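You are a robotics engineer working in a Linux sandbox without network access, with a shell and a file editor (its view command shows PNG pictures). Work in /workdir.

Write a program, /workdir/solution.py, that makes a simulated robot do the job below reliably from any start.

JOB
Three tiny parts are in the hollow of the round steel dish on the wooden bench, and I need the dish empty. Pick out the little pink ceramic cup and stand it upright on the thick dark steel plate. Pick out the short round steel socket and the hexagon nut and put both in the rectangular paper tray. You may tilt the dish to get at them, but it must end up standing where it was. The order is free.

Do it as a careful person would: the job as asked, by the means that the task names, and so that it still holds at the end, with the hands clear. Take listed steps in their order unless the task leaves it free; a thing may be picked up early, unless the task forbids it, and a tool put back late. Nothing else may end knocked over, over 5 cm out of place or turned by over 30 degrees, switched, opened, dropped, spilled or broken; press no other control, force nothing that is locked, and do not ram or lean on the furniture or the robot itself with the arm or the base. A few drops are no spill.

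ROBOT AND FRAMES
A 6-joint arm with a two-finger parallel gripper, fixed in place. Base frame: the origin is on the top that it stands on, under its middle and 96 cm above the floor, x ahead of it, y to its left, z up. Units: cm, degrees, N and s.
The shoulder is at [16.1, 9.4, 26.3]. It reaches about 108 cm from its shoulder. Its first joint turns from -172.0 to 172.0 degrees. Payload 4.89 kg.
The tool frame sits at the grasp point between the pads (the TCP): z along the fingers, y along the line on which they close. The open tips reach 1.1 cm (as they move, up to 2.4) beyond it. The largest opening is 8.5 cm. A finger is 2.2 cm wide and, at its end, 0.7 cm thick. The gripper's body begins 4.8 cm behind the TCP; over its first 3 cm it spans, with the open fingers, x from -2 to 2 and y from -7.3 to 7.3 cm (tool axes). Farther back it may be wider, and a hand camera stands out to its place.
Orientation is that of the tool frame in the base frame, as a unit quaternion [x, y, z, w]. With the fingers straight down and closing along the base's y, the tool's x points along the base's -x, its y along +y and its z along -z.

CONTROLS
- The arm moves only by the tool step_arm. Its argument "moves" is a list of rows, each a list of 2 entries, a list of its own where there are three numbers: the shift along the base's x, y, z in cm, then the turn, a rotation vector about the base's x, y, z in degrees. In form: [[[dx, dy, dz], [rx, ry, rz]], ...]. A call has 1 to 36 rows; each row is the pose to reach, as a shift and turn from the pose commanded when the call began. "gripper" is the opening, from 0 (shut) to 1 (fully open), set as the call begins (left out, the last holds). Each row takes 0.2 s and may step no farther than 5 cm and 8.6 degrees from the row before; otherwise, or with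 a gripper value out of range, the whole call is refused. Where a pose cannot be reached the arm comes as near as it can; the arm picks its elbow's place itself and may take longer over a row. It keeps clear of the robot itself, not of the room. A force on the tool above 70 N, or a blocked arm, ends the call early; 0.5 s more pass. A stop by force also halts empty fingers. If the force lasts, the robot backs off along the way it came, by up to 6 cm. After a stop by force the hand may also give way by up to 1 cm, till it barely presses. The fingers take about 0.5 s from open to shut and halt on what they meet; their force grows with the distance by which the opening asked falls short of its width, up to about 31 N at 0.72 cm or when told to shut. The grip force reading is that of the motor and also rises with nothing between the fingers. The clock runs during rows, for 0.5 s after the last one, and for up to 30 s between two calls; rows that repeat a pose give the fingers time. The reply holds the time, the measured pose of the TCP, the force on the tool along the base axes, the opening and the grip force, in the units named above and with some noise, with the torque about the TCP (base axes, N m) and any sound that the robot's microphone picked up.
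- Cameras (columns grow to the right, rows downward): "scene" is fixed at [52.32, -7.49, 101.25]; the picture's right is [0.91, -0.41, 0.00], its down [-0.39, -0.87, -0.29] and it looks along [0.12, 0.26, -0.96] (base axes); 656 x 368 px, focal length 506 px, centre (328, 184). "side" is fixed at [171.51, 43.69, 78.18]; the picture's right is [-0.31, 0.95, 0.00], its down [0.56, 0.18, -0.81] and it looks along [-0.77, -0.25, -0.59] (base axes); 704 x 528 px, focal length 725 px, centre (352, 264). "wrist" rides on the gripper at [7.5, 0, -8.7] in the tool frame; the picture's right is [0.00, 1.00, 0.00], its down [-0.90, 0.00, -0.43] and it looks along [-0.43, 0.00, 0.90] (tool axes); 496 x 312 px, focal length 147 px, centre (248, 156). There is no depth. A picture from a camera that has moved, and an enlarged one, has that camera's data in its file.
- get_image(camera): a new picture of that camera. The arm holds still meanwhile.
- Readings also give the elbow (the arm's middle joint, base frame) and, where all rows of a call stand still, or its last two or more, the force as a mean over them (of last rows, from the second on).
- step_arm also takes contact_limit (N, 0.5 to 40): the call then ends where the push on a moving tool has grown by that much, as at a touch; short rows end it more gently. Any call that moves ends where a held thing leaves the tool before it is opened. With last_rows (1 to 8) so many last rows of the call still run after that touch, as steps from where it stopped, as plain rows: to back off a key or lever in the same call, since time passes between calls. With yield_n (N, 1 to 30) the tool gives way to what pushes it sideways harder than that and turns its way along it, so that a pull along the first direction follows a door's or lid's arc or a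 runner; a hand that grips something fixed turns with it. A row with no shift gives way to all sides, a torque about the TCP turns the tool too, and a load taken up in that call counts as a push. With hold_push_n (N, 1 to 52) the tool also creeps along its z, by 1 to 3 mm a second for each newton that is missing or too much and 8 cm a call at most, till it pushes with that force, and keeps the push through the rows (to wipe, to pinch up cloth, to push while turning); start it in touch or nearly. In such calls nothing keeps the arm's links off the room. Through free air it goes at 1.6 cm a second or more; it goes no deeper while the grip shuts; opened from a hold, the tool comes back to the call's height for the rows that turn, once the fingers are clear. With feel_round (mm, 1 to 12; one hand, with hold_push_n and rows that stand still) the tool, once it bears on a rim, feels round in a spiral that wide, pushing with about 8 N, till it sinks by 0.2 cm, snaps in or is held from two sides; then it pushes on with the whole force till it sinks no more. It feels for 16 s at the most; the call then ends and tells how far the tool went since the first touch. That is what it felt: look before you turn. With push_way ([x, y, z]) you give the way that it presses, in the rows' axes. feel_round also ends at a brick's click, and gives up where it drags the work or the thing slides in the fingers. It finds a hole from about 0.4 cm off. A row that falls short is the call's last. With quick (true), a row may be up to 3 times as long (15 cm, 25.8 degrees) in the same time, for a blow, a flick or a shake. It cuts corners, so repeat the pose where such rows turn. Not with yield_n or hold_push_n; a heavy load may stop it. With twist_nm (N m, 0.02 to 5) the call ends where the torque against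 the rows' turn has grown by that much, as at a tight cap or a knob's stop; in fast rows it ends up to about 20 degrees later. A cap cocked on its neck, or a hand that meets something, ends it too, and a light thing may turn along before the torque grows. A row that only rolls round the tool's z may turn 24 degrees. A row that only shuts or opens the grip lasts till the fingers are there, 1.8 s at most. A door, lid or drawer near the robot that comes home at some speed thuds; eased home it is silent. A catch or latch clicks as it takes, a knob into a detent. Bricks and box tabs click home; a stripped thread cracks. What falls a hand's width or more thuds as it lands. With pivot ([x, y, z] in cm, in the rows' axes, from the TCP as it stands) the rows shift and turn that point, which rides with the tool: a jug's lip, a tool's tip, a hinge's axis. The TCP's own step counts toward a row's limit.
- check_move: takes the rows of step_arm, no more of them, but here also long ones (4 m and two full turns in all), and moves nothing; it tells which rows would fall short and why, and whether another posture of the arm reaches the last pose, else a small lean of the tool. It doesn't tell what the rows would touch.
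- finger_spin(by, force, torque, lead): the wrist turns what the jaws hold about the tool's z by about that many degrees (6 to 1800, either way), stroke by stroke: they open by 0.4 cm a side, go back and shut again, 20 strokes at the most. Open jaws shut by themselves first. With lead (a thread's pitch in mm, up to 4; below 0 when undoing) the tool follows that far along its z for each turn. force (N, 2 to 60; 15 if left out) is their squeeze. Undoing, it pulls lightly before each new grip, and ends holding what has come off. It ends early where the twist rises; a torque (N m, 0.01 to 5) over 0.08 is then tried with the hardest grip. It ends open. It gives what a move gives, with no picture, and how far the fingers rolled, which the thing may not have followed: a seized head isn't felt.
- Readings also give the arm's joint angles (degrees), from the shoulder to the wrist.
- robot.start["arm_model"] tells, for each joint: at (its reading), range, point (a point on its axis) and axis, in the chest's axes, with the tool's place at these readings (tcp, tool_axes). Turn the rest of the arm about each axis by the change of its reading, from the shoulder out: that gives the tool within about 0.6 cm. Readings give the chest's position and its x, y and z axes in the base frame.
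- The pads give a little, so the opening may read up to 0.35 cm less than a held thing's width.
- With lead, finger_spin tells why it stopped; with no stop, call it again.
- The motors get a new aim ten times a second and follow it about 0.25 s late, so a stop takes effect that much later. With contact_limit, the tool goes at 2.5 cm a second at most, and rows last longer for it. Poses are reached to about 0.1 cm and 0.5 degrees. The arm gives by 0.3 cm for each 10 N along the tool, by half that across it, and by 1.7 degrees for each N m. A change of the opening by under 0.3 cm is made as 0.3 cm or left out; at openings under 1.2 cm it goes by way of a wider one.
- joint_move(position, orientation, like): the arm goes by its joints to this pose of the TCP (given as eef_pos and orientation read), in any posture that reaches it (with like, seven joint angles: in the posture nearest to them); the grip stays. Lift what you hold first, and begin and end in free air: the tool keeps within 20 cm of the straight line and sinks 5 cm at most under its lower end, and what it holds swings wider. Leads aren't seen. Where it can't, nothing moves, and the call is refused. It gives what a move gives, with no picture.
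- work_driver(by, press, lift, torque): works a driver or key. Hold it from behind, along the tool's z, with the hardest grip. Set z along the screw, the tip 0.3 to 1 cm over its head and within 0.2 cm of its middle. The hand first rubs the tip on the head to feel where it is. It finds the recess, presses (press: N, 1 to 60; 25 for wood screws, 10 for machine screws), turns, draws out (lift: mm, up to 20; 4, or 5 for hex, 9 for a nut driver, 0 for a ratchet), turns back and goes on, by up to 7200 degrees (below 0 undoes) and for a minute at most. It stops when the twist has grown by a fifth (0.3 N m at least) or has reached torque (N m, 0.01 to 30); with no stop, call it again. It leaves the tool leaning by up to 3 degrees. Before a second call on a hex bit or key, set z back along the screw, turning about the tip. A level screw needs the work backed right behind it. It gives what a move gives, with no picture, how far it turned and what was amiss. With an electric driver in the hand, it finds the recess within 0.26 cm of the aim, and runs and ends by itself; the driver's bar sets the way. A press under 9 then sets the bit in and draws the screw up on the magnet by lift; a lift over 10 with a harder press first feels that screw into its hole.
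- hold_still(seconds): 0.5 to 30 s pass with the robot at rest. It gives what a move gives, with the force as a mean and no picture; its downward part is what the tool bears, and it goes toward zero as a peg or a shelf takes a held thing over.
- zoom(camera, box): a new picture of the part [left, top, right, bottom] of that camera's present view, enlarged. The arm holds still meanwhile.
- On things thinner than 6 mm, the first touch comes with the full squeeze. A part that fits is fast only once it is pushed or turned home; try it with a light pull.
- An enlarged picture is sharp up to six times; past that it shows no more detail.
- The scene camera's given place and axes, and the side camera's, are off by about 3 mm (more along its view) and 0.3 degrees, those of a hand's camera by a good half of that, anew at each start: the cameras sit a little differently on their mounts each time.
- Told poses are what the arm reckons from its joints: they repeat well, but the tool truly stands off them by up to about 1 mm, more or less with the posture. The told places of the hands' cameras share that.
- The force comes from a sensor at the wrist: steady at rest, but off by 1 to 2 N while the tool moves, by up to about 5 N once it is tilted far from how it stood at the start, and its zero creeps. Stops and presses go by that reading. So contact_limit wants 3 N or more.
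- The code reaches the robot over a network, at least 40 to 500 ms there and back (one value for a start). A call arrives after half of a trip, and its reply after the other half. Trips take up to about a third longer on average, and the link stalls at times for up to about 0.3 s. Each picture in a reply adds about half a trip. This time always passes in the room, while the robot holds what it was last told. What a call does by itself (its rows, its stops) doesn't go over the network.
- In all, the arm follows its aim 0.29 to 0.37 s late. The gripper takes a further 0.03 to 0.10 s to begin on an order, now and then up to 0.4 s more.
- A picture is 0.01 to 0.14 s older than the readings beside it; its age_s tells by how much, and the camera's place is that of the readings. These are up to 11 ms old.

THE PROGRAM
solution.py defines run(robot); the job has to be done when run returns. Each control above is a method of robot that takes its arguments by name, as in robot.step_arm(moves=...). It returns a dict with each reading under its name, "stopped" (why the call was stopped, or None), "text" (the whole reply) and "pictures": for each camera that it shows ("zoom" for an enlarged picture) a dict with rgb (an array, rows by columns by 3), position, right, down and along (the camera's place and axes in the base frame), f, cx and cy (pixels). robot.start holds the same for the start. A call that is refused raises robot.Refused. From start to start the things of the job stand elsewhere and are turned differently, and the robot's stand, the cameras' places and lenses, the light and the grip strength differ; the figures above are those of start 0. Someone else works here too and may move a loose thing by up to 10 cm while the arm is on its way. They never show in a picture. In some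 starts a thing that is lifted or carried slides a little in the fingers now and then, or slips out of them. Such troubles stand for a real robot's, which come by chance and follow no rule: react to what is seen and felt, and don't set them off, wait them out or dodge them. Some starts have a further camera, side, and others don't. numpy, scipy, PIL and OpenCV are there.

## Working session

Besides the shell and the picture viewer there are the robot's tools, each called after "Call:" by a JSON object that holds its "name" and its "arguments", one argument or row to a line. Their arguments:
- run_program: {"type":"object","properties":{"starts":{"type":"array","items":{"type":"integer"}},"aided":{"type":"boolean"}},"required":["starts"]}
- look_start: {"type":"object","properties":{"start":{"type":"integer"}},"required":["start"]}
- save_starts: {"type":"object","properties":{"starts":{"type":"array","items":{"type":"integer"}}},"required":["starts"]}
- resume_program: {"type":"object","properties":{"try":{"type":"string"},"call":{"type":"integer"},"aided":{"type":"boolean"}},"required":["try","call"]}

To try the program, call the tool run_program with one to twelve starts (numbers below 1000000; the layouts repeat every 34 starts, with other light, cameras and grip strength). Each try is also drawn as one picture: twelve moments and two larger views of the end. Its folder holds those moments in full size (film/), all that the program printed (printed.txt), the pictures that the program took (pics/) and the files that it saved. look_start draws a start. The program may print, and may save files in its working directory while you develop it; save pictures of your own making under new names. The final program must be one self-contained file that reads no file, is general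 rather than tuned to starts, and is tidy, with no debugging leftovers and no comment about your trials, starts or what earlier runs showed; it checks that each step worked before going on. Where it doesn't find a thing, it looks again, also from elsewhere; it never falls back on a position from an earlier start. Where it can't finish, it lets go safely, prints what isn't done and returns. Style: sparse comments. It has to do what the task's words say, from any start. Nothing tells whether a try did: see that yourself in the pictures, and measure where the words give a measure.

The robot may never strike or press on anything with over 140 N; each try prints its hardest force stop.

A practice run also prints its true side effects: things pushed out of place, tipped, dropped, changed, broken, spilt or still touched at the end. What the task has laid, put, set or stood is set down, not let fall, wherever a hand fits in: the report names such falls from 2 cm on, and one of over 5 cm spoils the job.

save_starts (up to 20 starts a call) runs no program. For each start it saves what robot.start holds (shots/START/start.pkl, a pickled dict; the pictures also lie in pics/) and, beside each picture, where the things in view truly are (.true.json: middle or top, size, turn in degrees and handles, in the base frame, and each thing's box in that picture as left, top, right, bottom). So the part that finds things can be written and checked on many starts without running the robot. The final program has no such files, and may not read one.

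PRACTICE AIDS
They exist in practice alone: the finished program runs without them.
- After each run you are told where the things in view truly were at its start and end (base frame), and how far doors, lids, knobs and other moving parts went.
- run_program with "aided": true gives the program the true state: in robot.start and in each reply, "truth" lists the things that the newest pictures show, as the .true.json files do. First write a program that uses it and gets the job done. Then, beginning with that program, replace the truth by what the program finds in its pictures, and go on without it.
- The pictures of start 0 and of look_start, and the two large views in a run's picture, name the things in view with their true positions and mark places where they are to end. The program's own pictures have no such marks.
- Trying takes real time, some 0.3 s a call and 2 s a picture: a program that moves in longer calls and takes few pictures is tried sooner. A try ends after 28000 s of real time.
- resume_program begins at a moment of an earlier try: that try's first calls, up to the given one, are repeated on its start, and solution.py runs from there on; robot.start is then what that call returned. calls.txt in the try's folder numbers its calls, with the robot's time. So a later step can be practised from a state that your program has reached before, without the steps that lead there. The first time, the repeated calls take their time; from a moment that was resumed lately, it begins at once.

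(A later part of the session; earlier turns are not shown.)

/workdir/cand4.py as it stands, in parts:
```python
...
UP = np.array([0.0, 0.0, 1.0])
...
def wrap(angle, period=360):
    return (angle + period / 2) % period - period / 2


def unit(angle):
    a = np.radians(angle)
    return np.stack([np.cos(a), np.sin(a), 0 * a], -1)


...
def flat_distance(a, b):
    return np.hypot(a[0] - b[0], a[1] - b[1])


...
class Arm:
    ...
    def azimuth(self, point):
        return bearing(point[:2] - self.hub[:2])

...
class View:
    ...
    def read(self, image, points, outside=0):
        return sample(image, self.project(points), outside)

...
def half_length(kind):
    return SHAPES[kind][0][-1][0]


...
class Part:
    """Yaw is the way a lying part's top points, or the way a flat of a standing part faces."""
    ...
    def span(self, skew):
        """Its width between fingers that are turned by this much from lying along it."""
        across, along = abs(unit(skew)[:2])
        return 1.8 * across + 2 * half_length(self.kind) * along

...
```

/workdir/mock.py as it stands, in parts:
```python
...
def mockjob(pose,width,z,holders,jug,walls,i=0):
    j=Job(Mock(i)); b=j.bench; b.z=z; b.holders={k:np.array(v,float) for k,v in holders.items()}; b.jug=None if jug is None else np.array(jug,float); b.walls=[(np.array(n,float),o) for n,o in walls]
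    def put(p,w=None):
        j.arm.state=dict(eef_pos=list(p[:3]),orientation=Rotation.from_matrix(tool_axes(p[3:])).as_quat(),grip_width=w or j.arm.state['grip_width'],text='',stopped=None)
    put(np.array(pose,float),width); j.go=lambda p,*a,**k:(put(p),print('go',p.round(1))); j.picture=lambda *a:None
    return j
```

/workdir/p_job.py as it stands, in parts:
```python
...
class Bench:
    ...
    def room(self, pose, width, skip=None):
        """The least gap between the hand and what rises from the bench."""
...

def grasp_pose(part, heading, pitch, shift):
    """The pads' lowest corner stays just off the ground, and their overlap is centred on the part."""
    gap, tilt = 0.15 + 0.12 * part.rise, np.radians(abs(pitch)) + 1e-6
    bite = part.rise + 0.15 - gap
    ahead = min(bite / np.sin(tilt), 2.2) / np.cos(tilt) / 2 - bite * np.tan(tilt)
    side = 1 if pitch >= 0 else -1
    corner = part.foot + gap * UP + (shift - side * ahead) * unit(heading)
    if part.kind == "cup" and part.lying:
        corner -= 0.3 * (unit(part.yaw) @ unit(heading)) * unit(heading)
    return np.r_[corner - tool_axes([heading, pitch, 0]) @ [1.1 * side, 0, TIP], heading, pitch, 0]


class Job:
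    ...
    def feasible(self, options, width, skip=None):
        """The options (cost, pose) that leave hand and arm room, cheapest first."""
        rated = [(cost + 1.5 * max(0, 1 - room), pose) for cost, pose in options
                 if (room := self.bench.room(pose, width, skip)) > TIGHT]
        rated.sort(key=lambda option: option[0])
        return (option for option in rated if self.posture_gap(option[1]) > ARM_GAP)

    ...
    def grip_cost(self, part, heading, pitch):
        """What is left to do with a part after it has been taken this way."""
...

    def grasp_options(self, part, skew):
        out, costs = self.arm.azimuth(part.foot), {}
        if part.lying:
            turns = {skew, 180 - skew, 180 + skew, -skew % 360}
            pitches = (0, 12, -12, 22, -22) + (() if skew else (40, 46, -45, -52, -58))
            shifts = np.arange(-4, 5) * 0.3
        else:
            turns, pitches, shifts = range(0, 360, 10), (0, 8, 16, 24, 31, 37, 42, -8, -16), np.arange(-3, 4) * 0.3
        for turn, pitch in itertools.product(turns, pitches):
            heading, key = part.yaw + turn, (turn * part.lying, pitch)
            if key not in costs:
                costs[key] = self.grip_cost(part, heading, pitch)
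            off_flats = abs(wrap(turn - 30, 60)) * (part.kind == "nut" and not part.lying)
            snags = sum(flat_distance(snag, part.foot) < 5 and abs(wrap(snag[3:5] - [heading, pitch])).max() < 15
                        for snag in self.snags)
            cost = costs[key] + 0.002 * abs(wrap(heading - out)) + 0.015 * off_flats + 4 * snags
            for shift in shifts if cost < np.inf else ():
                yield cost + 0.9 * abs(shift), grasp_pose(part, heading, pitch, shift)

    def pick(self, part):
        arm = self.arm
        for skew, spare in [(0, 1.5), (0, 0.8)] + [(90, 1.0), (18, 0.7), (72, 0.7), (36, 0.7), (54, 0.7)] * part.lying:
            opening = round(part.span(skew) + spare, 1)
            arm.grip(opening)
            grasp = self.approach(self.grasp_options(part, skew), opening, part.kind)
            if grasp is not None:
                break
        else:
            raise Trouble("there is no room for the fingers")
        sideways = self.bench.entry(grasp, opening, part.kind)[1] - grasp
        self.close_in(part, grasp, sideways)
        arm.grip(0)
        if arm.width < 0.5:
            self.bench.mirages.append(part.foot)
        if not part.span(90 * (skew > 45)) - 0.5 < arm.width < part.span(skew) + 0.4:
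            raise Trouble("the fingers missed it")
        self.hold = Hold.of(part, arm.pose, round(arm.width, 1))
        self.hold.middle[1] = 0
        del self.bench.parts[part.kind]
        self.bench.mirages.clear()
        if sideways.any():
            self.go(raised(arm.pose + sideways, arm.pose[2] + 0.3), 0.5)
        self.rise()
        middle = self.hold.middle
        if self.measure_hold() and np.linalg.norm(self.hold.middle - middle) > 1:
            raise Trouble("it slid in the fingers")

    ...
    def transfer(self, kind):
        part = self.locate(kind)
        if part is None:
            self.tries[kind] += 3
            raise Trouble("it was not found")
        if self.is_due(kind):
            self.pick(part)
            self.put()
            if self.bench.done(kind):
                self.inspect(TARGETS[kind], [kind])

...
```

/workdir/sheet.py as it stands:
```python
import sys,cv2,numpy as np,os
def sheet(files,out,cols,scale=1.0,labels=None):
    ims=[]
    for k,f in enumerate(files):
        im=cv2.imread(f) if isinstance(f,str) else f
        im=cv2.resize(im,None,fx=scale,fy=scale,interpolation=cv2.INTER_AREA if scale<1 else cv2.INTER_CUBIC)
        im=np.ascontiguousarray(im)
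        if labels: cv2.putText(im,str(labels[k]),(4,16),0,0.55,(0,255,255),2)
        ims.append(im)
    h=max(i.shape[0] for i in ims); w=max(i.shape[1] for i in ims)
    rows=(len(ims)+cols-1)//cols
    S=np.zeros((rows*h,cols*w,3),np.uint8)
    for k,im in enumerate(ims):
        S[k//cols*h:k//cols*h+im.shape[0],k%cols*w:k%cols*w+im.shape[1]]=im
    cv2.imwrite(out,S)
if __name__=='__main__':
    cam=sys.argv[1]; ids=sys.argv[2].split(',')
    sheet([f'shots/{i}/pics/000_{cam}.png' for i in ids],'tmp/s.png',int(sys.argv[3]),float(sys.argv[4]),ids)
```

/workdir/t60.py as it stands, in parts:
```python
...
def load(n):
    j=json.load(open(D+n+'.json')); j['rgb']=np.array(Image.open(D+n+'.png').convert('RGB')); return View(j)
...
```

```bash
cd /workdir && cat p_view.py p_find.py t_spy.py mk.sh stub.py
```

```text
class View:
    """A picture with its camera."""

    def __init__(self, picture):
        self.rgb = np.asarray(picture["rgb"], np.float32)
        self.eye = np.array(picture["position"], float)
        self.axes = np.array([picture[k] for k in ("right", "down", "along")], float)
        self.f, self.centre = float(picture["f"]), np.array([picture["cx"], picture["cy"]]) - 0.5
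        self.size = np.array(self.rgb.shape[1::-1])
        self.fields = {}

    def project(self, points):
        local = (points - self.eye) @ self.axes.T
        return self.centre + self.f * local[..., :2] / np.maximum(local[..., 2:], 1e-3)

    def cast(self, pixels, z):
        rays = (np.asarray(pixels) - self.centre) / self.f @ self.axes[:2] + self.axes[2]
        return self.eye + rays * (z - self.eye[2]) / np.minimum(rays[..., 2:], -1e-3)

    def scale(self, point):
        """Pixels to the centimetre at this point."""
        return self.f / max((point[:3] - self.eye) @ self.axes[2], 1)

    def shows(self, points):
        pixels = self.project(points)
        return ((pixels >= 0) & (pixels <= self.size - 1)).all(-1)

    def read(self, image, points, outside=0):
        return sample(image, self.project(points), outside)

    @cached_property
    def tint(self):
        """Log brightness, warmth (red over blue) and rosiness (red and blue over green)."""
        r, g, b = np.log(cv2.GaussianBlur(self.rgb, (0, 0), 0.7) + 12).transpose(2, 0, 1)
        return np.dstack([(r + g + b) / 3, r - b, 0.6 * r + 0.4 * b - g])

    @cached_property
    def wood_tint(self):
        tint = self.tint.reshape(-1, 3)
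        warm = tint[(tint[:, 1] > 0.2) & (tint[:, 0] > 4.2) & (tint[:, 2] < 0.15)]
        if len(warm) < 50:
            return np.array([5.0, 0.4, 0.03])
        return np.median(warm[warm[:, 1] > 0.7 * np.percentile(warm[:, 1], 90)], axis=0)

    @cached_property
    def wood(self):
        """From 0 for grey, dark or coloured things to 1 for the bench top."""
        light, warmth, rose = (self.tint - self.wood_tint).transpose(2, 0, 1)
        cues = [(warmth + 0.24) / 0.14, (light + 1.0) / 0.3, (0.2 - rose) / 0.08]
        return np.clip(np.min(cues, axis=0), 0, 1).astype(np.float32)

    @cached_property
    def pink(self):
        return np.clip((self.tint[..., 2] - 0.06) / 0.08, 0, 1)

    def edges(self, blur):
        """Sharp edges as doubled angles, blurred by so many pixels."""
        blur = 0 if blur < 0.6 else 2 ** (round(2 * np.log2(blur)) / 2)
        if 0 not in self.fields:
            image = self.tint * np.float32([1, 1.5, 2.5])
            gx, gy = (cv2.Sobel(image, cv2.CV_32F, k, 1 - k) / 8 for k in (1, 0))
            energy = (gx * gx + gy * gy).sum(2)
            floor = 6 * np.percentile(energy, 30) + 1e-4
            field = np.dstack([(gx * gx - gy * gy).sum(2), (2 * gx * gy).sum(2)])
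            self.fields[0] = field / (energy + 0.6 * cv2.GaussianBlur(energy, (0, 0), 3) + floor)[..., None]
        if blur not in self.fields:
            self.fields[blur] = cv2.GaussianBlur(self.fields[0], (0, 0), blur)
        return self.fields[blur]

    def support(self, outline, blur):
        """How well edges of the picture follow outlines, given as points and strokes."""
        points, strokes = outline
        pixels = self.project(points)
        dx, dy = np.moveaxis(self.project(points + 0.01 * strokes) - pixels, -1, 0)
        field = sample(self.edges(blur * self.scale(points.reshape(-1, 3).mean(0))), pixels)
        length = np.hypot(dx, dy) + 1e-9
        return ((field[..., 0] * (dy * dy - dx * dx) - field[..., 1] * 2 * dx * dy) / length).sum(-1) / length.sum(-1)


def sample(image, pixels, outside=0):
    count = pixels.size // 2
    table = np.zeros((count // 256 + 1, 256, 2), np.float32)
    table.reshape(-1, 2)[:count] = np.clip(pixels, -9, 9999).reshape(-1, 2)
    values = cv2.remap(image, table, None, cv2.INTER_LINEAR, borderValue=(outside,) * 3)
    return values.reshape(256 * len(table), -1)[:count].reshape(pixels.shape[:-1] + image.shape[2:])


def grid(centre, half, step):
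    x, y = (np.arange(-h, h + step / 2, step) for h in np.broadcast_to(half, 2))
    return centre + np.stack(np.broadcast_arrays(x[None], y[:, None], 0.0), -1)


def joined(outlines):
    return tuple(np.concatenate(column, -2) for column in zip(*outlines))


def circle(centre, radius, count):
    angles = np.arange(count) * 360 / count
    return centre + radius * unit(angles), unit(angles + 90) * 2 * np.pi * radius / count


def line(a, b, count):
    stroke = np.subtract(b, a) / count
    points = np.linspace(a + stroke / 2, b - stroke / 2, count, axis=-2)
    return points, np.broadcast_to(stroke[..., None, :], points.shape)


def rectangle(centre, yaw, half, corner):
    sides = []
    for k in range(4):
        middle = centre + half[k % 2] * unit(yaw + 90 * k)
        reach = (half[1 - k % 2] - corner) * unit(yaw + 90 * k + 90)
        sides.append(line(middle - reach, middle + reach, int(6 * half[1 - k % 2])))
    return joined(sides)


DISH_FLOOR, DISH_RIM = (6.2, 1.4), (7.38, 4.2)
PLATE_HALF, PLATE_TOP = (8.0, 4.5), 1.2
TRAY_HALF, TRAY_TOP, TRAY_FLOOR = (6.5, 5.0), 5.0, 0.4
JUG_FOOT, JUG_RIM, JUG_HANDLE = (4.6, 0.0), (5.9, 14.5), 10.5
RIMS = {"dish": DISH_RIM[1], "plate": PLATE_TOP, "tray": TRAY_TOP}


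def holder_outline(kind, place):
    """A place is x, y, the height of the bench and the turn."""
    foot, yaw = place[:3], place[3]
    if kind == "dish":
        return joined(circle(foot + z * UP, r, 80) for r, z in (DISH_FLOOR, DISH_RIM))
    if kind == "plate":
        return rectangle(foot + PLATE_TOP * UP, yaw, PLATE_HALF, 0.1)
    return rectangle(foot + TRAY_TOP * UP, yaw, np.subtract(TRAY_HALF, 0.1), 1.0)


def beyond(kind, points, place):
    """How far points lie outside a holder's rim, seen from above."""
    d = points - place[:3]
    if kind == "dish":
        return np.hypot(d[..., 0], d[..., 1]) - DISH_RIM[0]
    half = PLATE_HALF if kind == "plate" else TRAY_HALF
    return np.maximum(abs(d @ unit(place[3])) - half[0], abs(d @ unit(place[3] + 90)) - half[1])


def hidden(holders, eye, points, margin):
    """Which points the holders hide from this eye."""
    rays = (eye - points) / (eye - points)[..., 2:]
    gaps = [beyond(kind, points + rays * np.maximum(place[2] + height - points[..., 2:], 0), place)
            for kind, place in holders.items() for height in np.linspace(0, RIMS[kind], 3)]
    return np.min(gaps, axis=0) < margin


def specks(views, holders, cells, margin):
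    """Which cells of a grid are in sight, and are not wood in any view that has them in sight."""
    sights = np.array([view.shows(cells) & ~hidden(holders, view.eye, cells, margin) for view in views])
    wood = np.array([ndimage.minimum_filter(view.read(view.wood, cells, 1), 3) > 0.5 for view in views])
    return sights.any(0) & ~(sights & wood).any(0)


def best(fits):
    return max(fits, key=lambda fit: fit[0])


def climb(score, start, steps):
    """A nearby maximum of score over the entries whose step is not zero."""
    free = np.diag(steps)[np.flatnonzero(steps)]
    simplex = np.r_[np.zeros((1, len(free))), np.eye(len(free))]
    top = optimize.minimize(lambda u: -score(start + u @ free), simplex[0], method="Nelder-Mead",
                            options=dict(initial_simplex=simplex, xatol=0.04, fatol=1e-3, maxfev=150))
    return -top.fun, start + top.x @ free


def peaks(scores, count, spacing):
    tops = np.flatnonzero(scores == ndimage.maximum_filter(scores, spacing))
    return [np.unravel_index(k, scores.shape) for k in tops[np.argsort(-scores.flat[tops])[:count]]]


def fit_holder(kind, views, place, free_height=False, blurs=(0.5, 0.2, 0.06)):
    for blur in blurs:
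        steps = (blur + 0.05) * np.array([1, 1, 3 * free_height, 8 * (kind != "dish")])
        score, place = climb(lambda p: np.mean([v.support(holder_outline(kind, p), blur) for v in views]),
                             place, steps)
    return score, place


def find_holder(kind, views, centre, radius, heights, others=()):
    """The best match as (score, place): the edges of its rim, with wood round it and none inside."""
    patch, guesses = grid(np.zeros(3), 10.4, 0.4), []
    for z in heights:
        cells = grid(np.r_[centre[:2], z + RIMS[kind]], radius + 10, 0.4)
        wood = np.mean([v.read(v.wood, cells, 0.5) for v in views], axis=0)
        edges = [np.mean([v.support((cells[..., None, :], unit(a)), 0.3) for v in views], axis=0) for a in (0, 45)]
        free = flat_distance(cells.T, centre).T < radius
        for other in set(others) - {kind}:
            free &= beyond(other, cells, others[other]) > 2
        for yaw in [0] if kind == "dish" else range(0, 180, 6):
            out = beyond(kind, patch, np.array([0, 0, 0, yaw]))
            rim, facing = np.exp(-(out / 0.3) ** 2), np.arctan2(*np.gradient(out))
            follows = sum(cv2.filter2D(edge, -1, -wave(2 * facing) * rim / rim.sum())
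                          for edge, wave in zip(edges, (np.cos, np.sin)))
            ring, inside = abs(out - 1) < 0.7, abs(out + 1.3) < 1
            apart = 0.6 + 0.4 * cv2.filter2D(wood, -1, ring / ring.sum() - inside / inside.sum())
            match = follows * apart * free
            guesses += [(match[k], apart[k], np.r_[cells[k][:2], z, yaw]) for k in peaks(match, 4, 25)]
    fits, tried = [], []
    for _, apart, place in sorted(guesses, key=lambda g: -g[0]):
        if len(tried) < 4 and all(flat_distance(place, p) > 5 for p in tried):
            tried.append(place)
            score, place = fit_holder(kind, views, place, len(heights) > 1)
            fits.append((score * apart, place))
    return best(fits)


def find_bench(views, z, centre):
    """Its four sides as (outward direction, offset), and those that may have the wall behind them."""
    cells = grid(np.r_[centre[:2], z], 80, 0.4)
    tops, borders, holes = [], [], []
    for view in views:
        seen = ndimage.binary_erosion(view.shows(cells), iterations=2)
        wood, light = view.read(view.wood, cells) > 0.5, view.read(view.tint, cells, 9)[..., 0]
        labels, count = ndimage.label(ndimage.binary_opening(wood, iterations=3))
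        if count:
            top = ndimage.binary_fill_holes(labels == 1 + np.bincount(labels.flat)[1:].argmax())
            tops.append(cells[top])
            borders.append(cells[top & seen & ~ndimage.binary_erosion(top)])
        dots = (light == ndimage.minimum_filter(light, 9)) & (light < view.wood_tint[0] - 0.7)
        holes += [p for p in cells[dots] if view.read(view.wood, circle(p, 1.6, 12)[0], 0.8).min() > 0.5]
    top, border = np.concatenate(tops), np.concatenate(borders)
    yaw = max(np.arange(0, 180, 0.25), key=lambda a: (np.histogram(border @ unit(a), 500, (-200, 200))[0] ** 2).sum())
    sides = []
    for n in unit(yaw + np.arange(0, 360, 90)):
        outermost, edge = np.percentile(top @ n, 99.9), border @ n
        edge = edge[abs(edge - outermost) < 2.5]
        sides.append((n, np.percentile(edge, 35) if len(edge) > 40 else outermost))
    # The dog holes run along the front edge.
    counts = [sum(offset - hole @ n < 11 for hole in holes) for n, offset in sides]
    front = int(np.argmax(counts))
    return sides, [sides[front - 2]] if counts[front] >= 2 else sides


def lens_error(view, tcp, rotation):
    """How far the wrist camera sits from its told place, by the outline of the open fingers."""
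    corners = np.array([[1.1, 4.95, 0.3], [1.1, 4.95, 1.1], [1.1, 4.25, 1.1], [-1.1, 4.25, 1.1], [-1.1, 4.25, -2.4]])
    points, strokes = joined(line(a * [1, side, 1], b * [1, side, 1], 10)
                             for side in (-1, 1) for a, b in zip(corners, corners[1:]))
    error = np.zeros(3)
    for blur in (0.3, 0.12, 0.04):
        score, error = climb(lambda e: view.support((tcp + (points - e) @ rotation.T, strokes @ rotation.T), blur),
                             error, np.full(3, blur))
    return score, error


def find_jug(views, holders):
    """The clear jug shows as wood that is a little darker and greener inside its outline than outside."""
    feet, spokes = grid(holders["dish"][:3], 50, 0.8).reshape(-1, 3), unit(np.arange(0, 360, 12))
    feet = feet[np.all([beyond(kind, feet, place) > 4 for kind, place in holders.items()], axis=0), None]
    stands = {}
    for view in views:
        facing = ((view.eye - feet) * (spokes - 0.09 * UP)).sum(-1, keepdims=True) > JUG_FOOT[0]
        outline = feet + np.where(facing, *(r * spokes + z * UP for r, z in (JUG_FOOT, JUG_RIM)))
        shade = np.dstack([cv2.GaussianBlur(view.tint @ np.float32([1, 0, 5]), (0, 0), 0.8), view.wood])
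        inner, outer = (view.read(shade, outline + side * spokes) for side in (-0.9, 0.9))
        on_wood = np.minimum(inner[..., 1], outer[..., 1]) > 0.7
        contrast = np.clip((outer - inner)[..., 0] / 0.15, -1, 1) * on_wood
        terms = np.mean([contrast, on_wood], axis=-1) * on_wood.mean(-1)
        # Of the pictures from one stand, only the one that shows most of a place counts.
        earlier = stands.get(tuple(view.eye.round()), terms)
        stands[tuple(view.eye.round())] = np.where(terms[1] > earlier[1], terms, earlier)
    evidence, weight = sum(stands.values())
    scores = evidence / (weight + 0.6)
    return scores.max(), feet[scores.argmax(), 0]


import pickle,sys,time,traceback
LOG=[];OUT=open('trace.txt','w')
NAME={'cup':'ceramic nozzle','socket':'socket','nut':'nut'}
def log(*a): print(*a,file=OUT,flush=True)
def both(*a): log(*a); print(*a)
class Spy:
    def __init__(s,r): s.r=r; s.start=r.start; s.Refused=r.Refused; s.T={t['name']:t for t in r.start.get('truth',[])}; s.rel=None; s.job=None; s.n=0; s.rng=np.random.default_rng(int(r.start['pictures']['scene']['rgb'].sum()))
    def __getattr__(s,n):
        def f(**kw):
            fr=sys._getframe(1); tag=[]
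            while fr and fr.f_code.co_name not in ('work','transfer'): tag.append(fr.f_code.co_name); fr=fr.f_back
            tag='/'.join(t for t in tag[::-1] if t not in ('g','go','reach','move','rest','picture')); held=s.job.hold and NAME[s.job.hold.kind]
            r=None
            if n=='step_arm' and held and DROP.get(s.job.hold.kind) and tag.startswith('put/approach') and len(kw['moves'])>4:
                DROP[s.job.hold.kind]-=1; M=kw['moves']; k=int(s.rng.integers(1,len(M)-1)); both('DROP',held,k,len(M))
                s.r.step_arm(moves=M[:k]); p0,r0=np.array(M[k-1][0]),Rotation.from_rotvec(M[k-1][1],degrees=True)
                s.r.step_arm(moves=[[(np.array(m[0])-p0).tolist(),(Rotation.from_rotvec(m[1],degrees=True)*r0.inv()).as_rotvec(degrees=True).tolist()] for m in M[k:k+3]],gripper=(s.job.hold.width+.5)/8.5)
                r=s.r.step_arm(moves=[[[0,0,0],[0,0,0]]]*6,gripper=0); r['stopped']='dropped'
            if r is None: r=getattr(s.r,n)(**kw)
            s.n+=1
            if n=='check_move':
                if 'fall short' in r['text']: log('  check_move short',tag,r['text'][:150].replace('\n',' '))
                return r
            for t in r.get('truth',[]):
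                o=s.T.get(t['name'])
                if o and 'size' in t and t['name']!=held and np.linalg.norm(np.array(o['centre'])-t['centre'])>.4:
                    m=f"MOVED {t['name']} {o['centre']} -> {t['centre']} tilt {t['tilt']} in {tag} tcp {r.get('eef_pos')}"; log(m); print(m[:120])
                s.T[t['name']]=t
            if n=='step_arm':
                rel=None
                if held and held in s.T:
                    rel=Rotation.from_quat(r['orientation']).inv().apply(np.array(s.T[held]['centre'])-r['eef_pos']).round(2)
                    if s.rel is not None and 'grip' not in tag and np.linalg.norm(rel-s.rel)>.35: both('SLIDE',held,tag,s.rel,rel,'at',s.T[held]['centre'],'tilt',s.T[held]['tilt'],'w',r['grip_width'])
                s.rel=rel
                extra=[l for l in r['text'].split('\n')[11:] if 'chest' not in l and 'joints allow' not in l and 'stopped' not in l]
                ang=(Rotation.from_matrix(Rotation.from_quat(r['orientation']).as_matrix()*[-1,1,-1]).as_euler('ZYX',degrees=True)*[1,-1,1]).round()
                log(s.n,r['time'],tag,r['eef_pos'],ang,r['force'],r['grip_width'],(r['stopped'] or '')[:90],extra or '',rel if rel is not None else '',s.T[held]['tilt'] if held in s.T else '')
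                if any(w in r['text'] for w in ('blocked','leant','thud')): print('!!',tag,r['stopped'],extra)
            if r.get('pictures'):
                log(s.n,'pic',len(LOG),tag); LOG.append(dict(tag=tag,pics=r['pictures'],truth=dict(s.T),pose=s.job.arm.pose,width=s.job.arm.width,err=s.job.lens_error,hold=s.job.hold and dict(vars(s.job.hold)),z=s.job.bench.z))
            return r
        return f
def _short(r):
    if isinstance(r,Part): return f'{r.kind}({r.score:.2f} {r.foot.round(2)} y{r.yaw:.0f} {"L" if r.lying else "U"})'
    if isinstance(r,dict): return {k:_short(v) for k,v in r.items()}
    if isinstance(r,(tuple,list)): return [_short(v) for v in r]
    if isinstance(r,np.ndarray): return r.round(2).tolist()
    return round(float(r),2) if isinstance(r,(float,np.floating)) else r if isinstance(r,(str,bool,type(None))) else '.'
def _logged(f,name,only=None):
    def g(*a,**k):
        t=time.process_time(); r=f(*a,**k)
        if not only or sys._getframe(1).f_code.co_name in only: log('   >',name,[x for x in a if isinstance(x,str)] or '',_short(r),'%.1fs'%(time.process_time()-t))
        return r
    return g
Bench.new_spots=_logged(Bench.new_spots,'new_spots')
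for _n in ('find_jug','lens_error','find_bench','candidates'): globals()[_n]=_logged(globals()[_n],_n)
fit_part=_logged(fit_part,'fit_part',('close_in',)); best=_logged(best,'best',('track','find_dish','find','measure_hold')); fit_holder=_logged(fit_holder,'fit_holder',('confirm',))
Bench.confirm=_logged(Bench.confirm,'confirm')
for _n in ('track','inspect','approach','measure_hold','scan'): setattr(Job,_n,_logged(getattr(Job,_n),_n))
_init=Job.__init__
def _init2(self,robot): robot.job=self; _init(self,robot)
Job.__init__=_init2
_run=run
def run(robot):
    try: _run(Spy(robot))
    except Exception: print(traceback.format_exc()[-900:])
    finally: pickle.dump(LOG,open('log.pkl','wb')); OUT.close()
_find=Job.find
def _find2(self,kind,views,hints=()):
    if not DROP.get('blind'): return _find(self,kind,views,hints)
    def blank():
        p=dict(self.robot.start['pictures']['scene']); p['rgb']=p['rgb']*0+120; v=View(p); v.blank=1; return v
    self.scene=blank; tmp=[]
    try: _find(self,kind,tmp)
    finally: del self.scene; views+=[v for v in tmp if not hasattr(v,'blank')]; print(kind,'looks',len(tmp)//2,_short(self.bench.holders.get(kind)))
Job.find=_find2
_fd=Job.find_dish
def _fd2(self):
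    if DROP.get('nodish'):
        p=self.robot.start['pictures']['scene']; v=View(p); c=next(np.array(t['centre']) for t in self.robot.start['truth'] if t['name']=='socket' or t['name']=='nut')
        p['rgb']=cv2.circle(np.array(p['rgb']),tuple(map(int,v.project(c))),int(14*v.scale(c)),(70,70,72),-1)
    return _fd(self)
Job.find_dish=_fd2
#!/bin/bash
cd /workdir
cat p_arm.py p_view.py p_find.py p_part.py p_job.py > solution.py
[ "$1" = spy ] && { cat t_spy.py; echo "DROP=dict($2)"; } >> solution.py
python -c "import ast;ast.parse(open('solution.py').read())" && wc -l solution.py
import numpy as np
from scipy.spatial.transform import Rotation
def run(robot):
    s = robot.start
    R = Rotation.from_quat(s["orientation"]).as_matrix()
    print(s.get("eef_pos"), (Rotation.from_matrix(R * [-1, 1, -1]).as_euler("ZYX", degrees=True) * [1, -1, 1]).round(1), s.get("force"), s.get("grip_width"), s.get("stopped"))
    r = robot.get_image(camera="wrist")
    for t in r["truth"]:
        if t["name"] in ("nut", "steel parts dish"):
            print(t)
```

```bash
cd /workdir && ls runs | tail -12; ls runs/047_start3405; cat runs/047_start3405/printed.txt; grep -n "gripper" runs/047_start3405/calls.txt | head -70 | cut -c1-200
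```

```text
049_start3424
049_start3425
049_start3426
049_start3428
049_start3429
049_start3430
049_start3431
049_start3432
050_start3405
051_start3405
052_start3405
053_start3405
calls.txt
film
film.png
pics
printed.txt
solution.py
The socket: it slipped from the fingers.
The nut: it slipped from the fingers.
The nut: it slipped from the fingers.
The nut: the fingers missed it.
The nut: the fingers missed it.
The nut: the fingers missed it.
The nut: the fingers missed it.
The nut: the fingers missed it.
The nut: the fingers missed it.
Not in place: nut.
```

```bash
cd /workdir && ls; ls shots | head -50 | tr '\n' ' '
```

```text
aided.py
cand1.py
cand1_holds.npy
cand2.py
cand2_holds.npy
cand3.py
cand3_holds.npy
cand4.py
cand4_holds.npy
dev.py
final_v1.py
final_v2.py
final_v2_holds.npy
final_v3.py
geo.py
holds.pkl
kin.py
mk.sh
mock.py
old_job_018.py
old_job_021.py
old_part_018.py
ov.png
p_arm.py
p_find.py
p_job.py
p_job_v2.py
p_part.py
p_part_old.py
p_view.py
pics
runs
sheet.py
sheet2042.png
sheet3405.png
sheet_b.png
shots
showlog.py
solution.py
start0
stub.py
summ.py
t1.py
t10.py
t11.py
t12.py
t13.py
t14.py
t15.py
t16.py
t17.py
t18.py
t19.py
t2.py
t20.py
t21.py
t22.py
t23.py
t24.py
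t25.py
t26.py
t27.py
t28.py
t29.py
t3.py
t30.py
t31.py
t32.py
t33.py
t34.py
t35.py
t36.py
t37.py
t38.py
t39.py
t4.py
t40.py
t41.py
t42.py
t43.py
t44.py
t45.py
t46.py
t47.py
t48.py
t49.py
t5.py
t50.py
t51.py
t52.py
t53.py
t6.py
t60.py
t61.py
t62.py
t63.py
t64.py
t65.py
t7.py
t8.py
t9.py
t_aid.py
t_spy.py
tmp
tr.sh
0 1 10 100 102 103 104 105 106 107 108 109 11 110 111 112 113 114 115 116 117 118 119 12 120 121 122 123 124 125 126 127 128 13 130 131 132 133 134 136 137 138 139 14 140 141 142 143 144 145 
```

```bash
cd /workdir && cut -c1-150 runs/047_start3405/calls.txt | sed -n 1,12p; wc -l runs/047_start3405/calls.txt; cat mock.py | head -60
```

```text
1 2.6 s step_arm
2 3.2 s check_move
3 7.9 s step_arm
4 8.1 s get_image
5 8.8 s check_move
6 10.2 s step_arm
7 10.4 s zoom
8 11.2 s check_move
9 12.8 s step_arm
10 13.0 s zoom
11 19.6 s check_move
12 22.6 s step_arm
256 runs/047_start3405/calls.txt
exec(open('dev.py').read())
class Refused(Exception): pass
class Mock:
    Refused=Refused
    def __init__(s,i=0): s.start=shot(i)[0]
    def check_move(s,moves): return dict(text='ok')
def mockjob(pose,width,z,holders,jug,walls,i=0):
    j=Job(Mock(i)); b=j.bench; b.z=z; b.holders={k:np.array(v,float) for k,v in holders.items()}; b.jug=None if jug is None else np.array(jug,float); b.walls=[(np.array(n,float),o) for n,o in walls]
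    def put(p,w=None):
        j.arm.state=dict(eef_pos=list(p[:3]),orientation=Rotation.from_matrix(tool_axes(p[3:])).as_quat(),grip_width=w or j.arm.state['grip_width'],text='',stopped=None)
    put(np.array(pose,float),width); j.go=lambda p,*a,**k:(put(p),print('go',p.round(1))); j.picture=lambda *a:None
    return j
```

Call:
{"name": "save_starts", "arguments": {
  "starts": [3405]
}}

```text
shots/3405: start.pkl, pics/000_scene.true.json, pics/000_wrist.true.json, pics/000_side.true.json
```

```bash
cd /workdir && cat dev.py; python - <<'E'
import json
T=json.load(open('shots/3405/pics/000_scene.true.json'))
T=T if isinstance(T,list) else T.get('things',T)
for t in T: print({k:t[k] for k in t if k not in('box',)})
E
```

```text
import pickle,glob,json,os,time
import numpy as np
for f in ('p_arm.py','p_view.py','p_find.py','p_part.py','p_job.py'):
    if os.path.exists(f): exec(compile(open(f).read(),f,'exec'))
from sheet import sheet
NZ='ceramic nozzle'; PL='thick steel plate'; TR='paper tray'; DI='steel parts dish'
def shot(i):
    s=pickle.load(open(f'shots/{i}/start.pkl','rb'));T={}
    for f in glob.glob(f'shots/{i}/pics/*.true.json'):
        for t in json.load(open(f))['things']: T[t['name']]=t
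    y=T['nut']['yaw']; z0=round(T['nut']['foot_top_z'][0]-1.4,1)
    d=np.array(T[NZ]['centre'])+3*unit(y)-2*unit(y+90)
    tr=dict(dish=np.r_[d[:2],z0,0],plate=np.r_[T[PL]['centre'][:2],z0,T[PL]['yaw']],tray=np.r_[T[TR]['centre'][:2],z0,T[TR]['yaw']])
    return s,T,tr
def logs(pat):
    for f in sorted(glob.glob(f'runs/{pat}/log.pkl')):
        L=pickle.load(open(f,'rb')); i=int(f.split('start')[1].split('/')[0])
        for e in L: e['view']=View(list(e['pics'].values())[0])
        yield i,L
def bgr(v): return np.ascontiguousarray(v.rgb[...,::-1]).clip(0,255).astype(np.uint8)
def gray(a): return cv2.cvtColor((np.clip(a,0,1)*255).astype(np.uint8),cv2.COLOR_GRAY2BGR)

NAME={'cup':NZ,'socket':'socket','nut':'nut'}
def clogs(pat):
    for i,L in logs(pat):
        e=L[0]; sc,err=lens_error(e['view'],e['pose'][:3],tool_axes(e['pose'][3:]))
        for e in L:
            if 'scene' not in e['pics'] and e['tag']!='end': e['view'].eye+=tool_axes(e['pose'][3:])@err
        yield i,L
def draw(v,outs,scale=2):
    im=cv2.resize(bgr(v),None,fx=scale,fy=scale,interpolation=cv2.INTER_CUBIC)
    for (P,S),col in outs:
        for p,s in zip(P,S):
            if np.linalg.norm(s)>0:
                a,b=(((v.project(q)+.5)*scale-.5)*16 for q in (p-.3*s,p+.3*s)); cv2.line(im,tuple(map(int,a)),tuple(map(int,b)),col,1,cv2.LINE_AA,4)
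    return im
from PIL import Image
def scene0(d):
    j=json.load(open(d+'/pics/000_scene.json')); j['rgb']=np.array(Image.open(d+'/pics/000_scene.png').convert('RGB')); return j
def jugtruth(T):
    y=T['nut']['yaw']; d=np.array(T[NZ]['centre'])+3*unit(y)-2*unit(y+90); return d+35*unit(y)-4.4*unit(y+90)
{'name': 'ceramic nozzle', 'centre': [77.0, 15.7, -4.2], 'size': [1.8, 1.8, 4.7], 'yaw': 0.0, 'tilt': 0, 'foot_top_z': [-6.6, -1.9]}
{'name': 'thick steel plate', 'centre': [100.6, 28.8, -7.4], 'size': [16.0, 9.0, 1.2], 'yaw': -50.0, 'tilt': 0, 'foot_top_z': [-8.0, -6.8]}
{'name': 'socket', 'centre': [83.0, 13.7, -5.2], 'size': [1.9, 1.8, 2.8], 'yaw': 0.0, 'tilt': 0, 'foot_top_z': [-6.6, -3.8]}
{'name': 'paper tray', 'centre': [68.9, -9.7, -5.5], 'size': [13.0, 10.0, 5.0], 'yaw': 50.0, 'tilt': 0, 'foot_top_z': [-8.0, -3.0]}
{'name': 'nut', 'centre': [78.0, 10.7, -6.2], 'size': [1.9, 1.6, 0.8], 'yaw': 0.0, 'tilt': 0, 'foot_top_z': [-6.6, -5.8]}
```

```bash
cd /workdir && cp p_job.py p_job_v3.py && python - <<'E'
s=open('p_job.py').read()
old=s[s.index('def grasp_pose('):s.index('    if part.kind == "cup" and part.lying:\n        corner')]
new='''def pad_cover(part, pitch):
    """From where to where the pads cover the part at its mid-height, measured from their lowest corner."""
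    tilt, bite = np.radians(abs(pitch)) + 1e-6, 0.88 * part.rise
    return np.array([0, min(bite / np.sin(tilt), 2.2) / np.cos(tilt)]) - bite * np.tan(tilt)


def grasp_pose(part, heading, pitch, shift):
    """The pads' lowest corner stays just off the ground, and their cover is centred on the part."""
    gap, side = 0.15 + 0.12 * part.rise, 1 if pitch >= 0 else -1
    corner = part.foot + gap * UP + (shift - side * pad_cover(part, pitch).mean()) * unit(heading)
'''
s=s.replace(old,new)
old=s[s.index('    def grasp_options('):s.index('    def pick(')]
new='''    def grasp_options(self, part, skew):
        out, costs, shifts = self.arm.azimuth(part.foot), {}, np.arange(-4, 5) * 0.3
        if part.lying:
            turns = {skew, 180 - skew, 180 + skew, -skew % 360}
            pitches = (0, 12, -12, 22, -22) + (() if skew else (40, 46, -45, -52, -58))
        else:
            turns, pitches = range(0, 360, 10), (0, 8, 16, 24, 31, 37, 42, -8, -16)
        for turn, pitch in itertools.product(turns, pitches):
            heading, key = part.yaw + turn, (turn * part.lying, pitch)
            if key not in costs:
                costs[key] = self.grip_cost(part, heading, pitch)
            off_flats = abs(wrap(turn - 30, 60)) * (part.kind == "nut" and not part.lying)
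            snags = sum(flat_distance(snag, part.foot) < 5 and abs(wrap(snag[3:5] - [heading, pitch])).max() < 15
                        for snag in self.snags)
            cost = costs[key] + 0.002 * abs(wrap(heading - out)) + 0.015 * off_flats + 4 * snags
            # Pads that don't reach past the part's middle squeeze it out.
            play = np.ptp(pad_cover(part, pitch)) / 2 - 0.35 + part.lying * (half_length(part.kind) - 0.33)
            for shift in shifts[abs(shifts) <= play] if cost < np.inf else ():
                yield cost + 0.9 * abs(shift), grasp_pose(part, heading, pitch, shift)

'''
s=s.replace(old,new)
s=s.replace('''        if not part.span(90 * (skew > 45)) - 0.5 < arm.width < part.span(skew) + 0.4:
            raise''','''        if not part.span(90 * (skew > 45)) - 0.5 < arm.width < part.span(skew) + 0.4:
            self.snags.append(grasp)
            raise''')
s=s.replace('''            self.tries[kind] += 3
''','''            self.tries[kind] += 3
            self.bench.mirages.clear()
''')
open('p_job.py','w').write(s)
E
diff p_job_v3.py p_job.py
cat > t70.py <<'E'
import sys
exec(open('mock.py').read())
new=dict(grasp_options=Job.grasp_options,grasp_pose=grasp_pose)
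ns=dict(globals()); exec(open('p_job_v3.py').read(),ns)
def choose(J,part,dish):
    j=mockjob([70,10,10,0,0,0],8.5,-8,dict(dish=[*dish,-8,0],plate=[100.6,28.8,-8,-50],tray=[68.9,-9.7,-8,50]),None,[],3405)
    for skew,spare in [(0,1.5),(0,.8)]+[(90, 1.0), (18, 0.7), (72, 0.7), (36, 0.7), (54, 0.7)] * part.lying:
        op=round(part.span(skew)+spare,1)
        o=next(j.feasible(J.grasp_options(j,part,skew),op,part.kind),None)
        if o:
            p=o[1]; sh=(p-grasp_pose(part,p[3],p[4],0))[:3]@unit(p[3])
            return f'sk{skew} op{op} h{wrap(p[3]):5.0f} p{p[4]:4.0f} sh{sh:5.2f} room{j.bench.room(p,op,part.kind):5.2f}'
    return 'none'
dish=np.array([80,13.7])
for kind,lying in (('nut',False),('socket',False),('socket',True),('nut',True)):
  for r in (3.6,4.6,5.0,5.3,5.45):
    for a in (-80,10,170):
        if lying and kind=='socket': r2=r-0.15
        else: r2=r
        part=Part(kind,np.r_[dish,-6.6]+r2*unit(a),a+(90 if lying else 25),lying)
        print(kind,lying,r2,a,'| old',choose(ns['Job'],part,dish),'| new',choose(Job,part,dish))
E
OMP_NUM_THREADS=1 python t70.py
```

```text
140a141,146
> def pad_cover(part, pitch):
>     """From where to where the pads cover the part at its mid-height, measured from their lowest corner."""
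>     tilt, bite = np.radians(abs(pitch)) + 1e-6, 0.88 * part.rise
>     return np.array([0, min(bite / np.sin(tilt), 2.2) / np.cos(tilt)]) - bite * np.tan(tilt)
> 
> 
142,147c148,150
<     """The pads' lowest corner stays just off the ground, and their overlap is centred on the part."""
<     gap, tilt = 0.15 + 0.12 * part.rise, np.radians(abs(pitch)) + 1e-6
<     bite = part.rise + 0.15 - gap
<     ahead = min(bite / np.sin(tilt), 2.2) / np.cos(tilt) / 2 - bite * np.tan(tilt)
<     side = 1 if pitch >= 0 else -1
<     corner = part.foot + gap * UP + (shift - side * ahead) * unit(heading)
---
>     """The pads' lowest corner stays just off the ground, and their cover is centred on the part."""
>     gap, side = 0.15 + 0.12 * part.rise, 1 if pitch >= 0 else -1
>     corner = part.foot + gap * UP + (shift - side * pad_cover(part, pitch).mean()) * unit(heading)
503c506
<         out, costs = self.arm.azimuth(part.foot), {}
---
>         out, costs, shifts = self.arm.azimuth(part.foot), {}, np.arange(-4, 5) * 0.3
507d509
<             shifts = np.arange(-4, 5) * 0.3
509c511
<             turns, pitches, shifts = range(0, 360, 10), (0, 8, 16, 24, 31, 37, 42, -8, -16), np.arange(-3, 4) * 0.3
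---
>             turns, pitches = range(0, 360, 10), (0, 8, 16, 24, 31, 37, 42, -8, -16)
518c520,522
<             for shift in shifts if cost < np.inf else ():
---
>             # Pads that don't reach past the part's middle squeeze it out.
>             play = np.ptp(pad_cover(part, pitch)) / 2 - 0.35 + part.lying * (half_length(part.kind) - 0.33)
>             for shift in shifts[abs(shifts) <= play] if cost < np.inf else ():
536a541
>             self.snags.append(grasp)
639a645
>             self.bench.mirages.clear()
nut False 3.6 -80 | old sk0 op3.3 h   95 p   0 sh 0.00 room 0.88 | new sk0 op3.3 h   95 p   0 sh 0.00 room 0.88
nut False 3.6 10 | old sk0 op3.3 h    5 p   0 sh 0.00 room 0.88 | new sk0 op3.3 h    5 p   0 sh 0.00 room 0.88
nut False 3.6 170 | old sk0 op3.3 h  -15 p   0 sh 0.00 room 0.88 | new sk0 op3.3 h  -15 p   0 sh 0.00 room 0.88
nut False 4.6 -80 | old sk0 op3.3 h   95 p  16 sh 0.60 room 0.95 | new sk0 op3.3 h   95 p  16 sh 0.00 room 0.46
nut False 4.6 10 | old sk0 op3.3 h    5 p -16 sh-0.60 room 0.95 | new sk0 op3.3 h    5 p -16 sh 0.00 room 0.46
nut False 4.6 170 | old sk0 op3.3 h  -15 p  16 sh 0.60 room 0.95 | new sk0 op3.3 h  -15 p  16 sh 0.00 room 0.46
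nut False 5.0 -80 | old sk0 op3.3 h   95 p  16 sh 0.90 room 0.85 | new sk0 op3.3 h   95 p  16 sh 0.00 room 0.09
nut False 5.0 10 | old sk0 op3.3 h    5 p -16 sh-0.90 room 0.85 | new sk0 op3.3 h    5 p -16 sh 0.00 room 0.09
nut False 5.0 170 | old sk0 op3.3 h  -15 p  16 sh 0.90 room 0.85 | new sk0 op3.3 h  -15 p  16 sh 0.00 room 0.09
nut False 5.3 -80 | old sk0 op3.3 h   95 p  16 sh 0.90 room 0.59 | new sk0 op3.3 h   95 p  -8 sh 0.60 room-0.09
nut False 5.3 10 | old sk0 op3.3 h    5 p -16 sh-0.90 room 0.59 | new sk0 op3.3 h    5 p   8 sh-0.60 room-0.09
nut False 5.3 170 | old sk0 op3.3 h  -15 p  16 sh 0.90 room 0.59 | new sk0 op3.3 h  -15 p  -8 sh 0.60 room-0.09
nut False 5.45 -80 | old sk0 op3.3 h   95 p  16 sh 0.90 room 0.47 | new sk0 op2.6 h   95 p  -8 sh 0.60 room-0.12
nut False 5.45 10 | old sk0 op3.3 h    5 p -16 sh-0.90 room 0.47 | new sk0 op2.6 h    5 p   8 sh-0.60 room-0.12
nut False 5.45 170 | old sk0 op3.3 h  -15 p  16 sh 0.90 room 0.47 | new sk0 op2.6 h  -15 p  -8 sh 0.60 room-0.12
socket False 3.6 -80 | old sk0 op3.3 h  -75 p   0 sh 0.00 room 0.92 | new sk0 op3.3 h  -75 p   0 sh 0.00 room 0.92
socket False 3.6 10 | old sk0 op3.3 h   15 p   0 sh 0.00 room 0.92 | new sk0 op3.3 h   15 p   0 sh 0.00 room 0.92
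socket False 3.6 170 | old sk0 op3.3 h   -5 p   0 sh 0.00 room 0.92 | new sk0 op3.3 h   -5 p   0 sh 0.00 room 0.92
socket False 4.6 -80 | old sk0 op3.3 h  -75 p  -8 sh-0.90 room 0.90 | new sk0 op3.3 h  -75 p  -8 sh-0.60 room 0.64
socket False 4.6 10 | old sk0 op3.3 h   15 p  -8 sh-0.90 room 0.90 | new sk0 op3.3 h   15 p  -8 sh-0.60 room 0.64
socket False 4.6 170 | old sk0 op3.3 h   -5 p   8 sh 0.90 room 0.90 | new sk0 op3.3 h   -5 p   8 sh 0.60 room 0.64
socket False 5.0 -80 | old sk0 op3.3 h  -75 p  -8 sh-0.90 room 0.54 | new sk0 op3.3 h  -75 p  -8 sh-0.60 room 0.27
socket False 5.0 10 | old sk0 op3.3 h   15 p  -8 sh-0.90 room 0.54 | new sk0 op3.3 h   15 p  -8 sh-0.60 room 0.27
socket False 5.0 170 | old sk0 op3.3 h   -5 p   8 sh 0.90 room 0.54 | new sk0 op3.3 h   -5 p   8 sh 0.60 room 0.27
socket False 5.3 -80 | old sk0 op3.3 h  -75 p  -8 sh-0.90 room 0.26 | new sk0 op3.3 h  -75 p  -8 sh-0.60 room-0.01
socket False 5.3 10 | old sk0 op3.3 h   15 p  -8 sh-0.90 room 0.26 | new sk0 op3.3 h   15 p  -8 sh-0.60 room-0.01
socket False 5.3 170 | old sk0 op3.3 h   -5 p   8 sh 0.90 room 0.26 | new sk0 op3.3 h   -5 p   8 sh 0.60 room-0.01
socket False 5.45 -80 | old sk0 op3.3 h  -75 p  -8 sh-0.90 room 0.12 | new sk0 op3.3 h  -75 p  -8 sh-0.60 room-0.15
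socket False 5.45 10 | old sk0 op3.3 h   15 p  -8 sh-0.90 room 0.12 | new sk0 op3.3 h   15 p  -8 sh-0.60 room-0.15
socket False 5.45 170 | old sk0 op3.3 h   -5 p   8 sh 0.90 room 0.12 | new sk0 op3.3 h   -5 p   8 sh 0.60 room-0.15
socket True 3.45 -80 | old sk0 op3.3 h   10 p   0 sh-0.00 room-0.07 | new sk0 op3.3 h   10 p   0 sh 0.00 room-0.07
socket True 3.45 10 | old sk0 op3.3 h  100 p   0 sh 0.00 room-0.07 | new sk0 op3.3 h  100 p   0 sh 0.00 room-0.07
socket True 3.45 170 | old sk0 op3.3 h   80 p   0 sh 0.00 room-0.07 | new sk0 op3.3 h   80 p   0 sh 0.00 room-0.07
socket True 4.449999999999999 -80 | old sk90 op3.7 h  -80 p   0 sh-0.90 room 1.00 | new sk90 op3.7 h  -80 p   0 sh-0.90 room 1.00
socket True 4.449999999999999 10 | old sk90 op3.7 h   10 p   0 sh-0.90 room 1.00 | new sk90 op3.7 h   10 p   0 sh-0.90 room 1.00
socket True 4.449999999999999 170 | old sk90 op3.7 h  -10 p   0 sh 0.90 room 1.00 | new sk90 op3.7 h  -10 p   0 sh 0.90 room 1.00
socket True 4.85 -80 | old sk90 op3.7 h  -80 p   0 sh-1.20 room 0.91 | new sk90 op3.7 h  -80 p   0 sh-1.20 room 0.91
socket True 4.85 10 | old sk90 op3.7 h   10 p   0 sh-1.20 room 0.91 | new sk90 op3.7 h   10 p   0 sh-1.20 room 0.91
socket True 4.85 170 | old sk90 op3.7 h  -10 p   0 sh 1.20 room 0.91 | new sk90 op3.7 h  -10 p   0 sh 1.20 room 0.91
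socket True 5.1499999999999995 -80 | old sk90 op3.7 h  -80 p   0 sh-1.20 room 0.65 | new sk90 op3.7 h  -80 p   0 sh-1.20 room 0.65
socket True 5.1499999999999995 10 | old sk90 op3.7 h   10 p   0 sh-1.20 room 0.65 | new sk90 op3.7 h   10 p   0 sh-1.20 room 0.65
socket True 5.1499999999999995 170 | old sk90 op3.7 h  -10 p   0 sh 1.20 room 0.65 | new sk90 op3.7 h  -10 p   0 sh 1.20 room 0.65
socket True 5.3 -80 | old sk90 op3.7 h  -80 p   0 sh-1.20 room 0.51 | new sk90 op3.7 h  -80 p   0 sh-1.20 room 0.51
socket True 5.3 10 | old sk90 op3.7 h   10 p   0 sh-1.20 room 0.51 | new sk90 op3.7 h   10 p   0 sh-1.20 room 0.51
socket True 5.3 170 | old sk90 op3.7 h  -10 p   0 sh 1.20 room 0.51 | new sk90 op3.7 h  -10 p   0 sh 1.20 room 0.51
nut True 3.6 -80 | old sk0 op2.6 h   10 p   0 sh 0.00 room 0.11 | new sk0 op2.6 h   10 p   0 sh 0.00 room 0.11
nut True 3.6 10 | old sk0 op2.6 h  100 p   0 sh 0.00 room 0.11 | new sk0 op2.6 h  100 p   0 sh 0.00 room 0.11
nut True 3.6 170 | old sk0 op2.6 h   80 p   0 sh 0.00 room 0.11 | new sk0 op2.6 h   80 p   0 sh 0.00 room 0.11
nut True 4.6 -80 | old sk90 op1.7 h  -80 p   0 sh-0.60 room 0.92 | new sk90 op1.7 h  -80 p   0 sh-0.60 room 0.92
nut True 4.6 10 | old sk90 op1.7 h   10 p   0 sh-0.60 room 0.92 | new sk90 op1.7 h   10 p   0 sh-0.60 room 0.92
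nut True 4.6 170 | old sk90 op1.7 h  -10 p   0 sh 0.60 room 0.92 | new sk90 op1.7 h  -10 p   0 sh 0.60 room 0.92
nut True 5.0 -80 | old sk90 op1.7 h  -80 p   0 sh-0.90 room 0.83 | new sk90 op1.7 h  -80 p   0 sh-0.60 room 0.54
nut True 5.0 10 | old sk90 op1.7 h   10 p   0 sh-0.90 room 0.83 | new sk90 op1.7 h   10 p   0 sh-0.60 room 0.54
nut True 5.0 170 | old sk90 op1.7 h  -10 p   0 sh 0.90 room 0.83 | new sk90 op1.7 h  -10 p   0 sh 0.60 room 0.54
nut True 5.3 -80 | old sk90 op1.7 h  -80 p   0 sh-1.20 room 0.83 | new sk90 op1.7 h  -80 p   0 sh-0.60 room 0.25
nut True 5.3 10 | old sk90 op1.7 h   10 p   0 sh-1.20 room 0.83 | new sk90 op1.7 h   10 p   0 sh-0.60 room 0.25
nut True 5.3 170 | old sk90 op1.7 h  -10 p   0 sh 1.20 room 0.83 | new sk90 op1.7 h  -10 p   0 sh 0.60 room 0.25
nut True 5.45 -80 | old sk90 op1.7 h  -80 p   0 sh-1.20 room 0.68 | new sk90 op1.7 h  -80 p   0 sh-0.60 room 0.10
nut True 5.45 10 | old sk90 op1.7 h   10 p   0 sh-1.20 room 0.68 | new sk90 op1.7 h   10 p   0 sh-0.60 room 0.10
nut True 5.45 170 | old sk90 op1.7 h  -10 p   0 sh 1.20 room 0.68 | new sk90 op1.7 h  -10 p   0 sh 0.60 room 0.10
```

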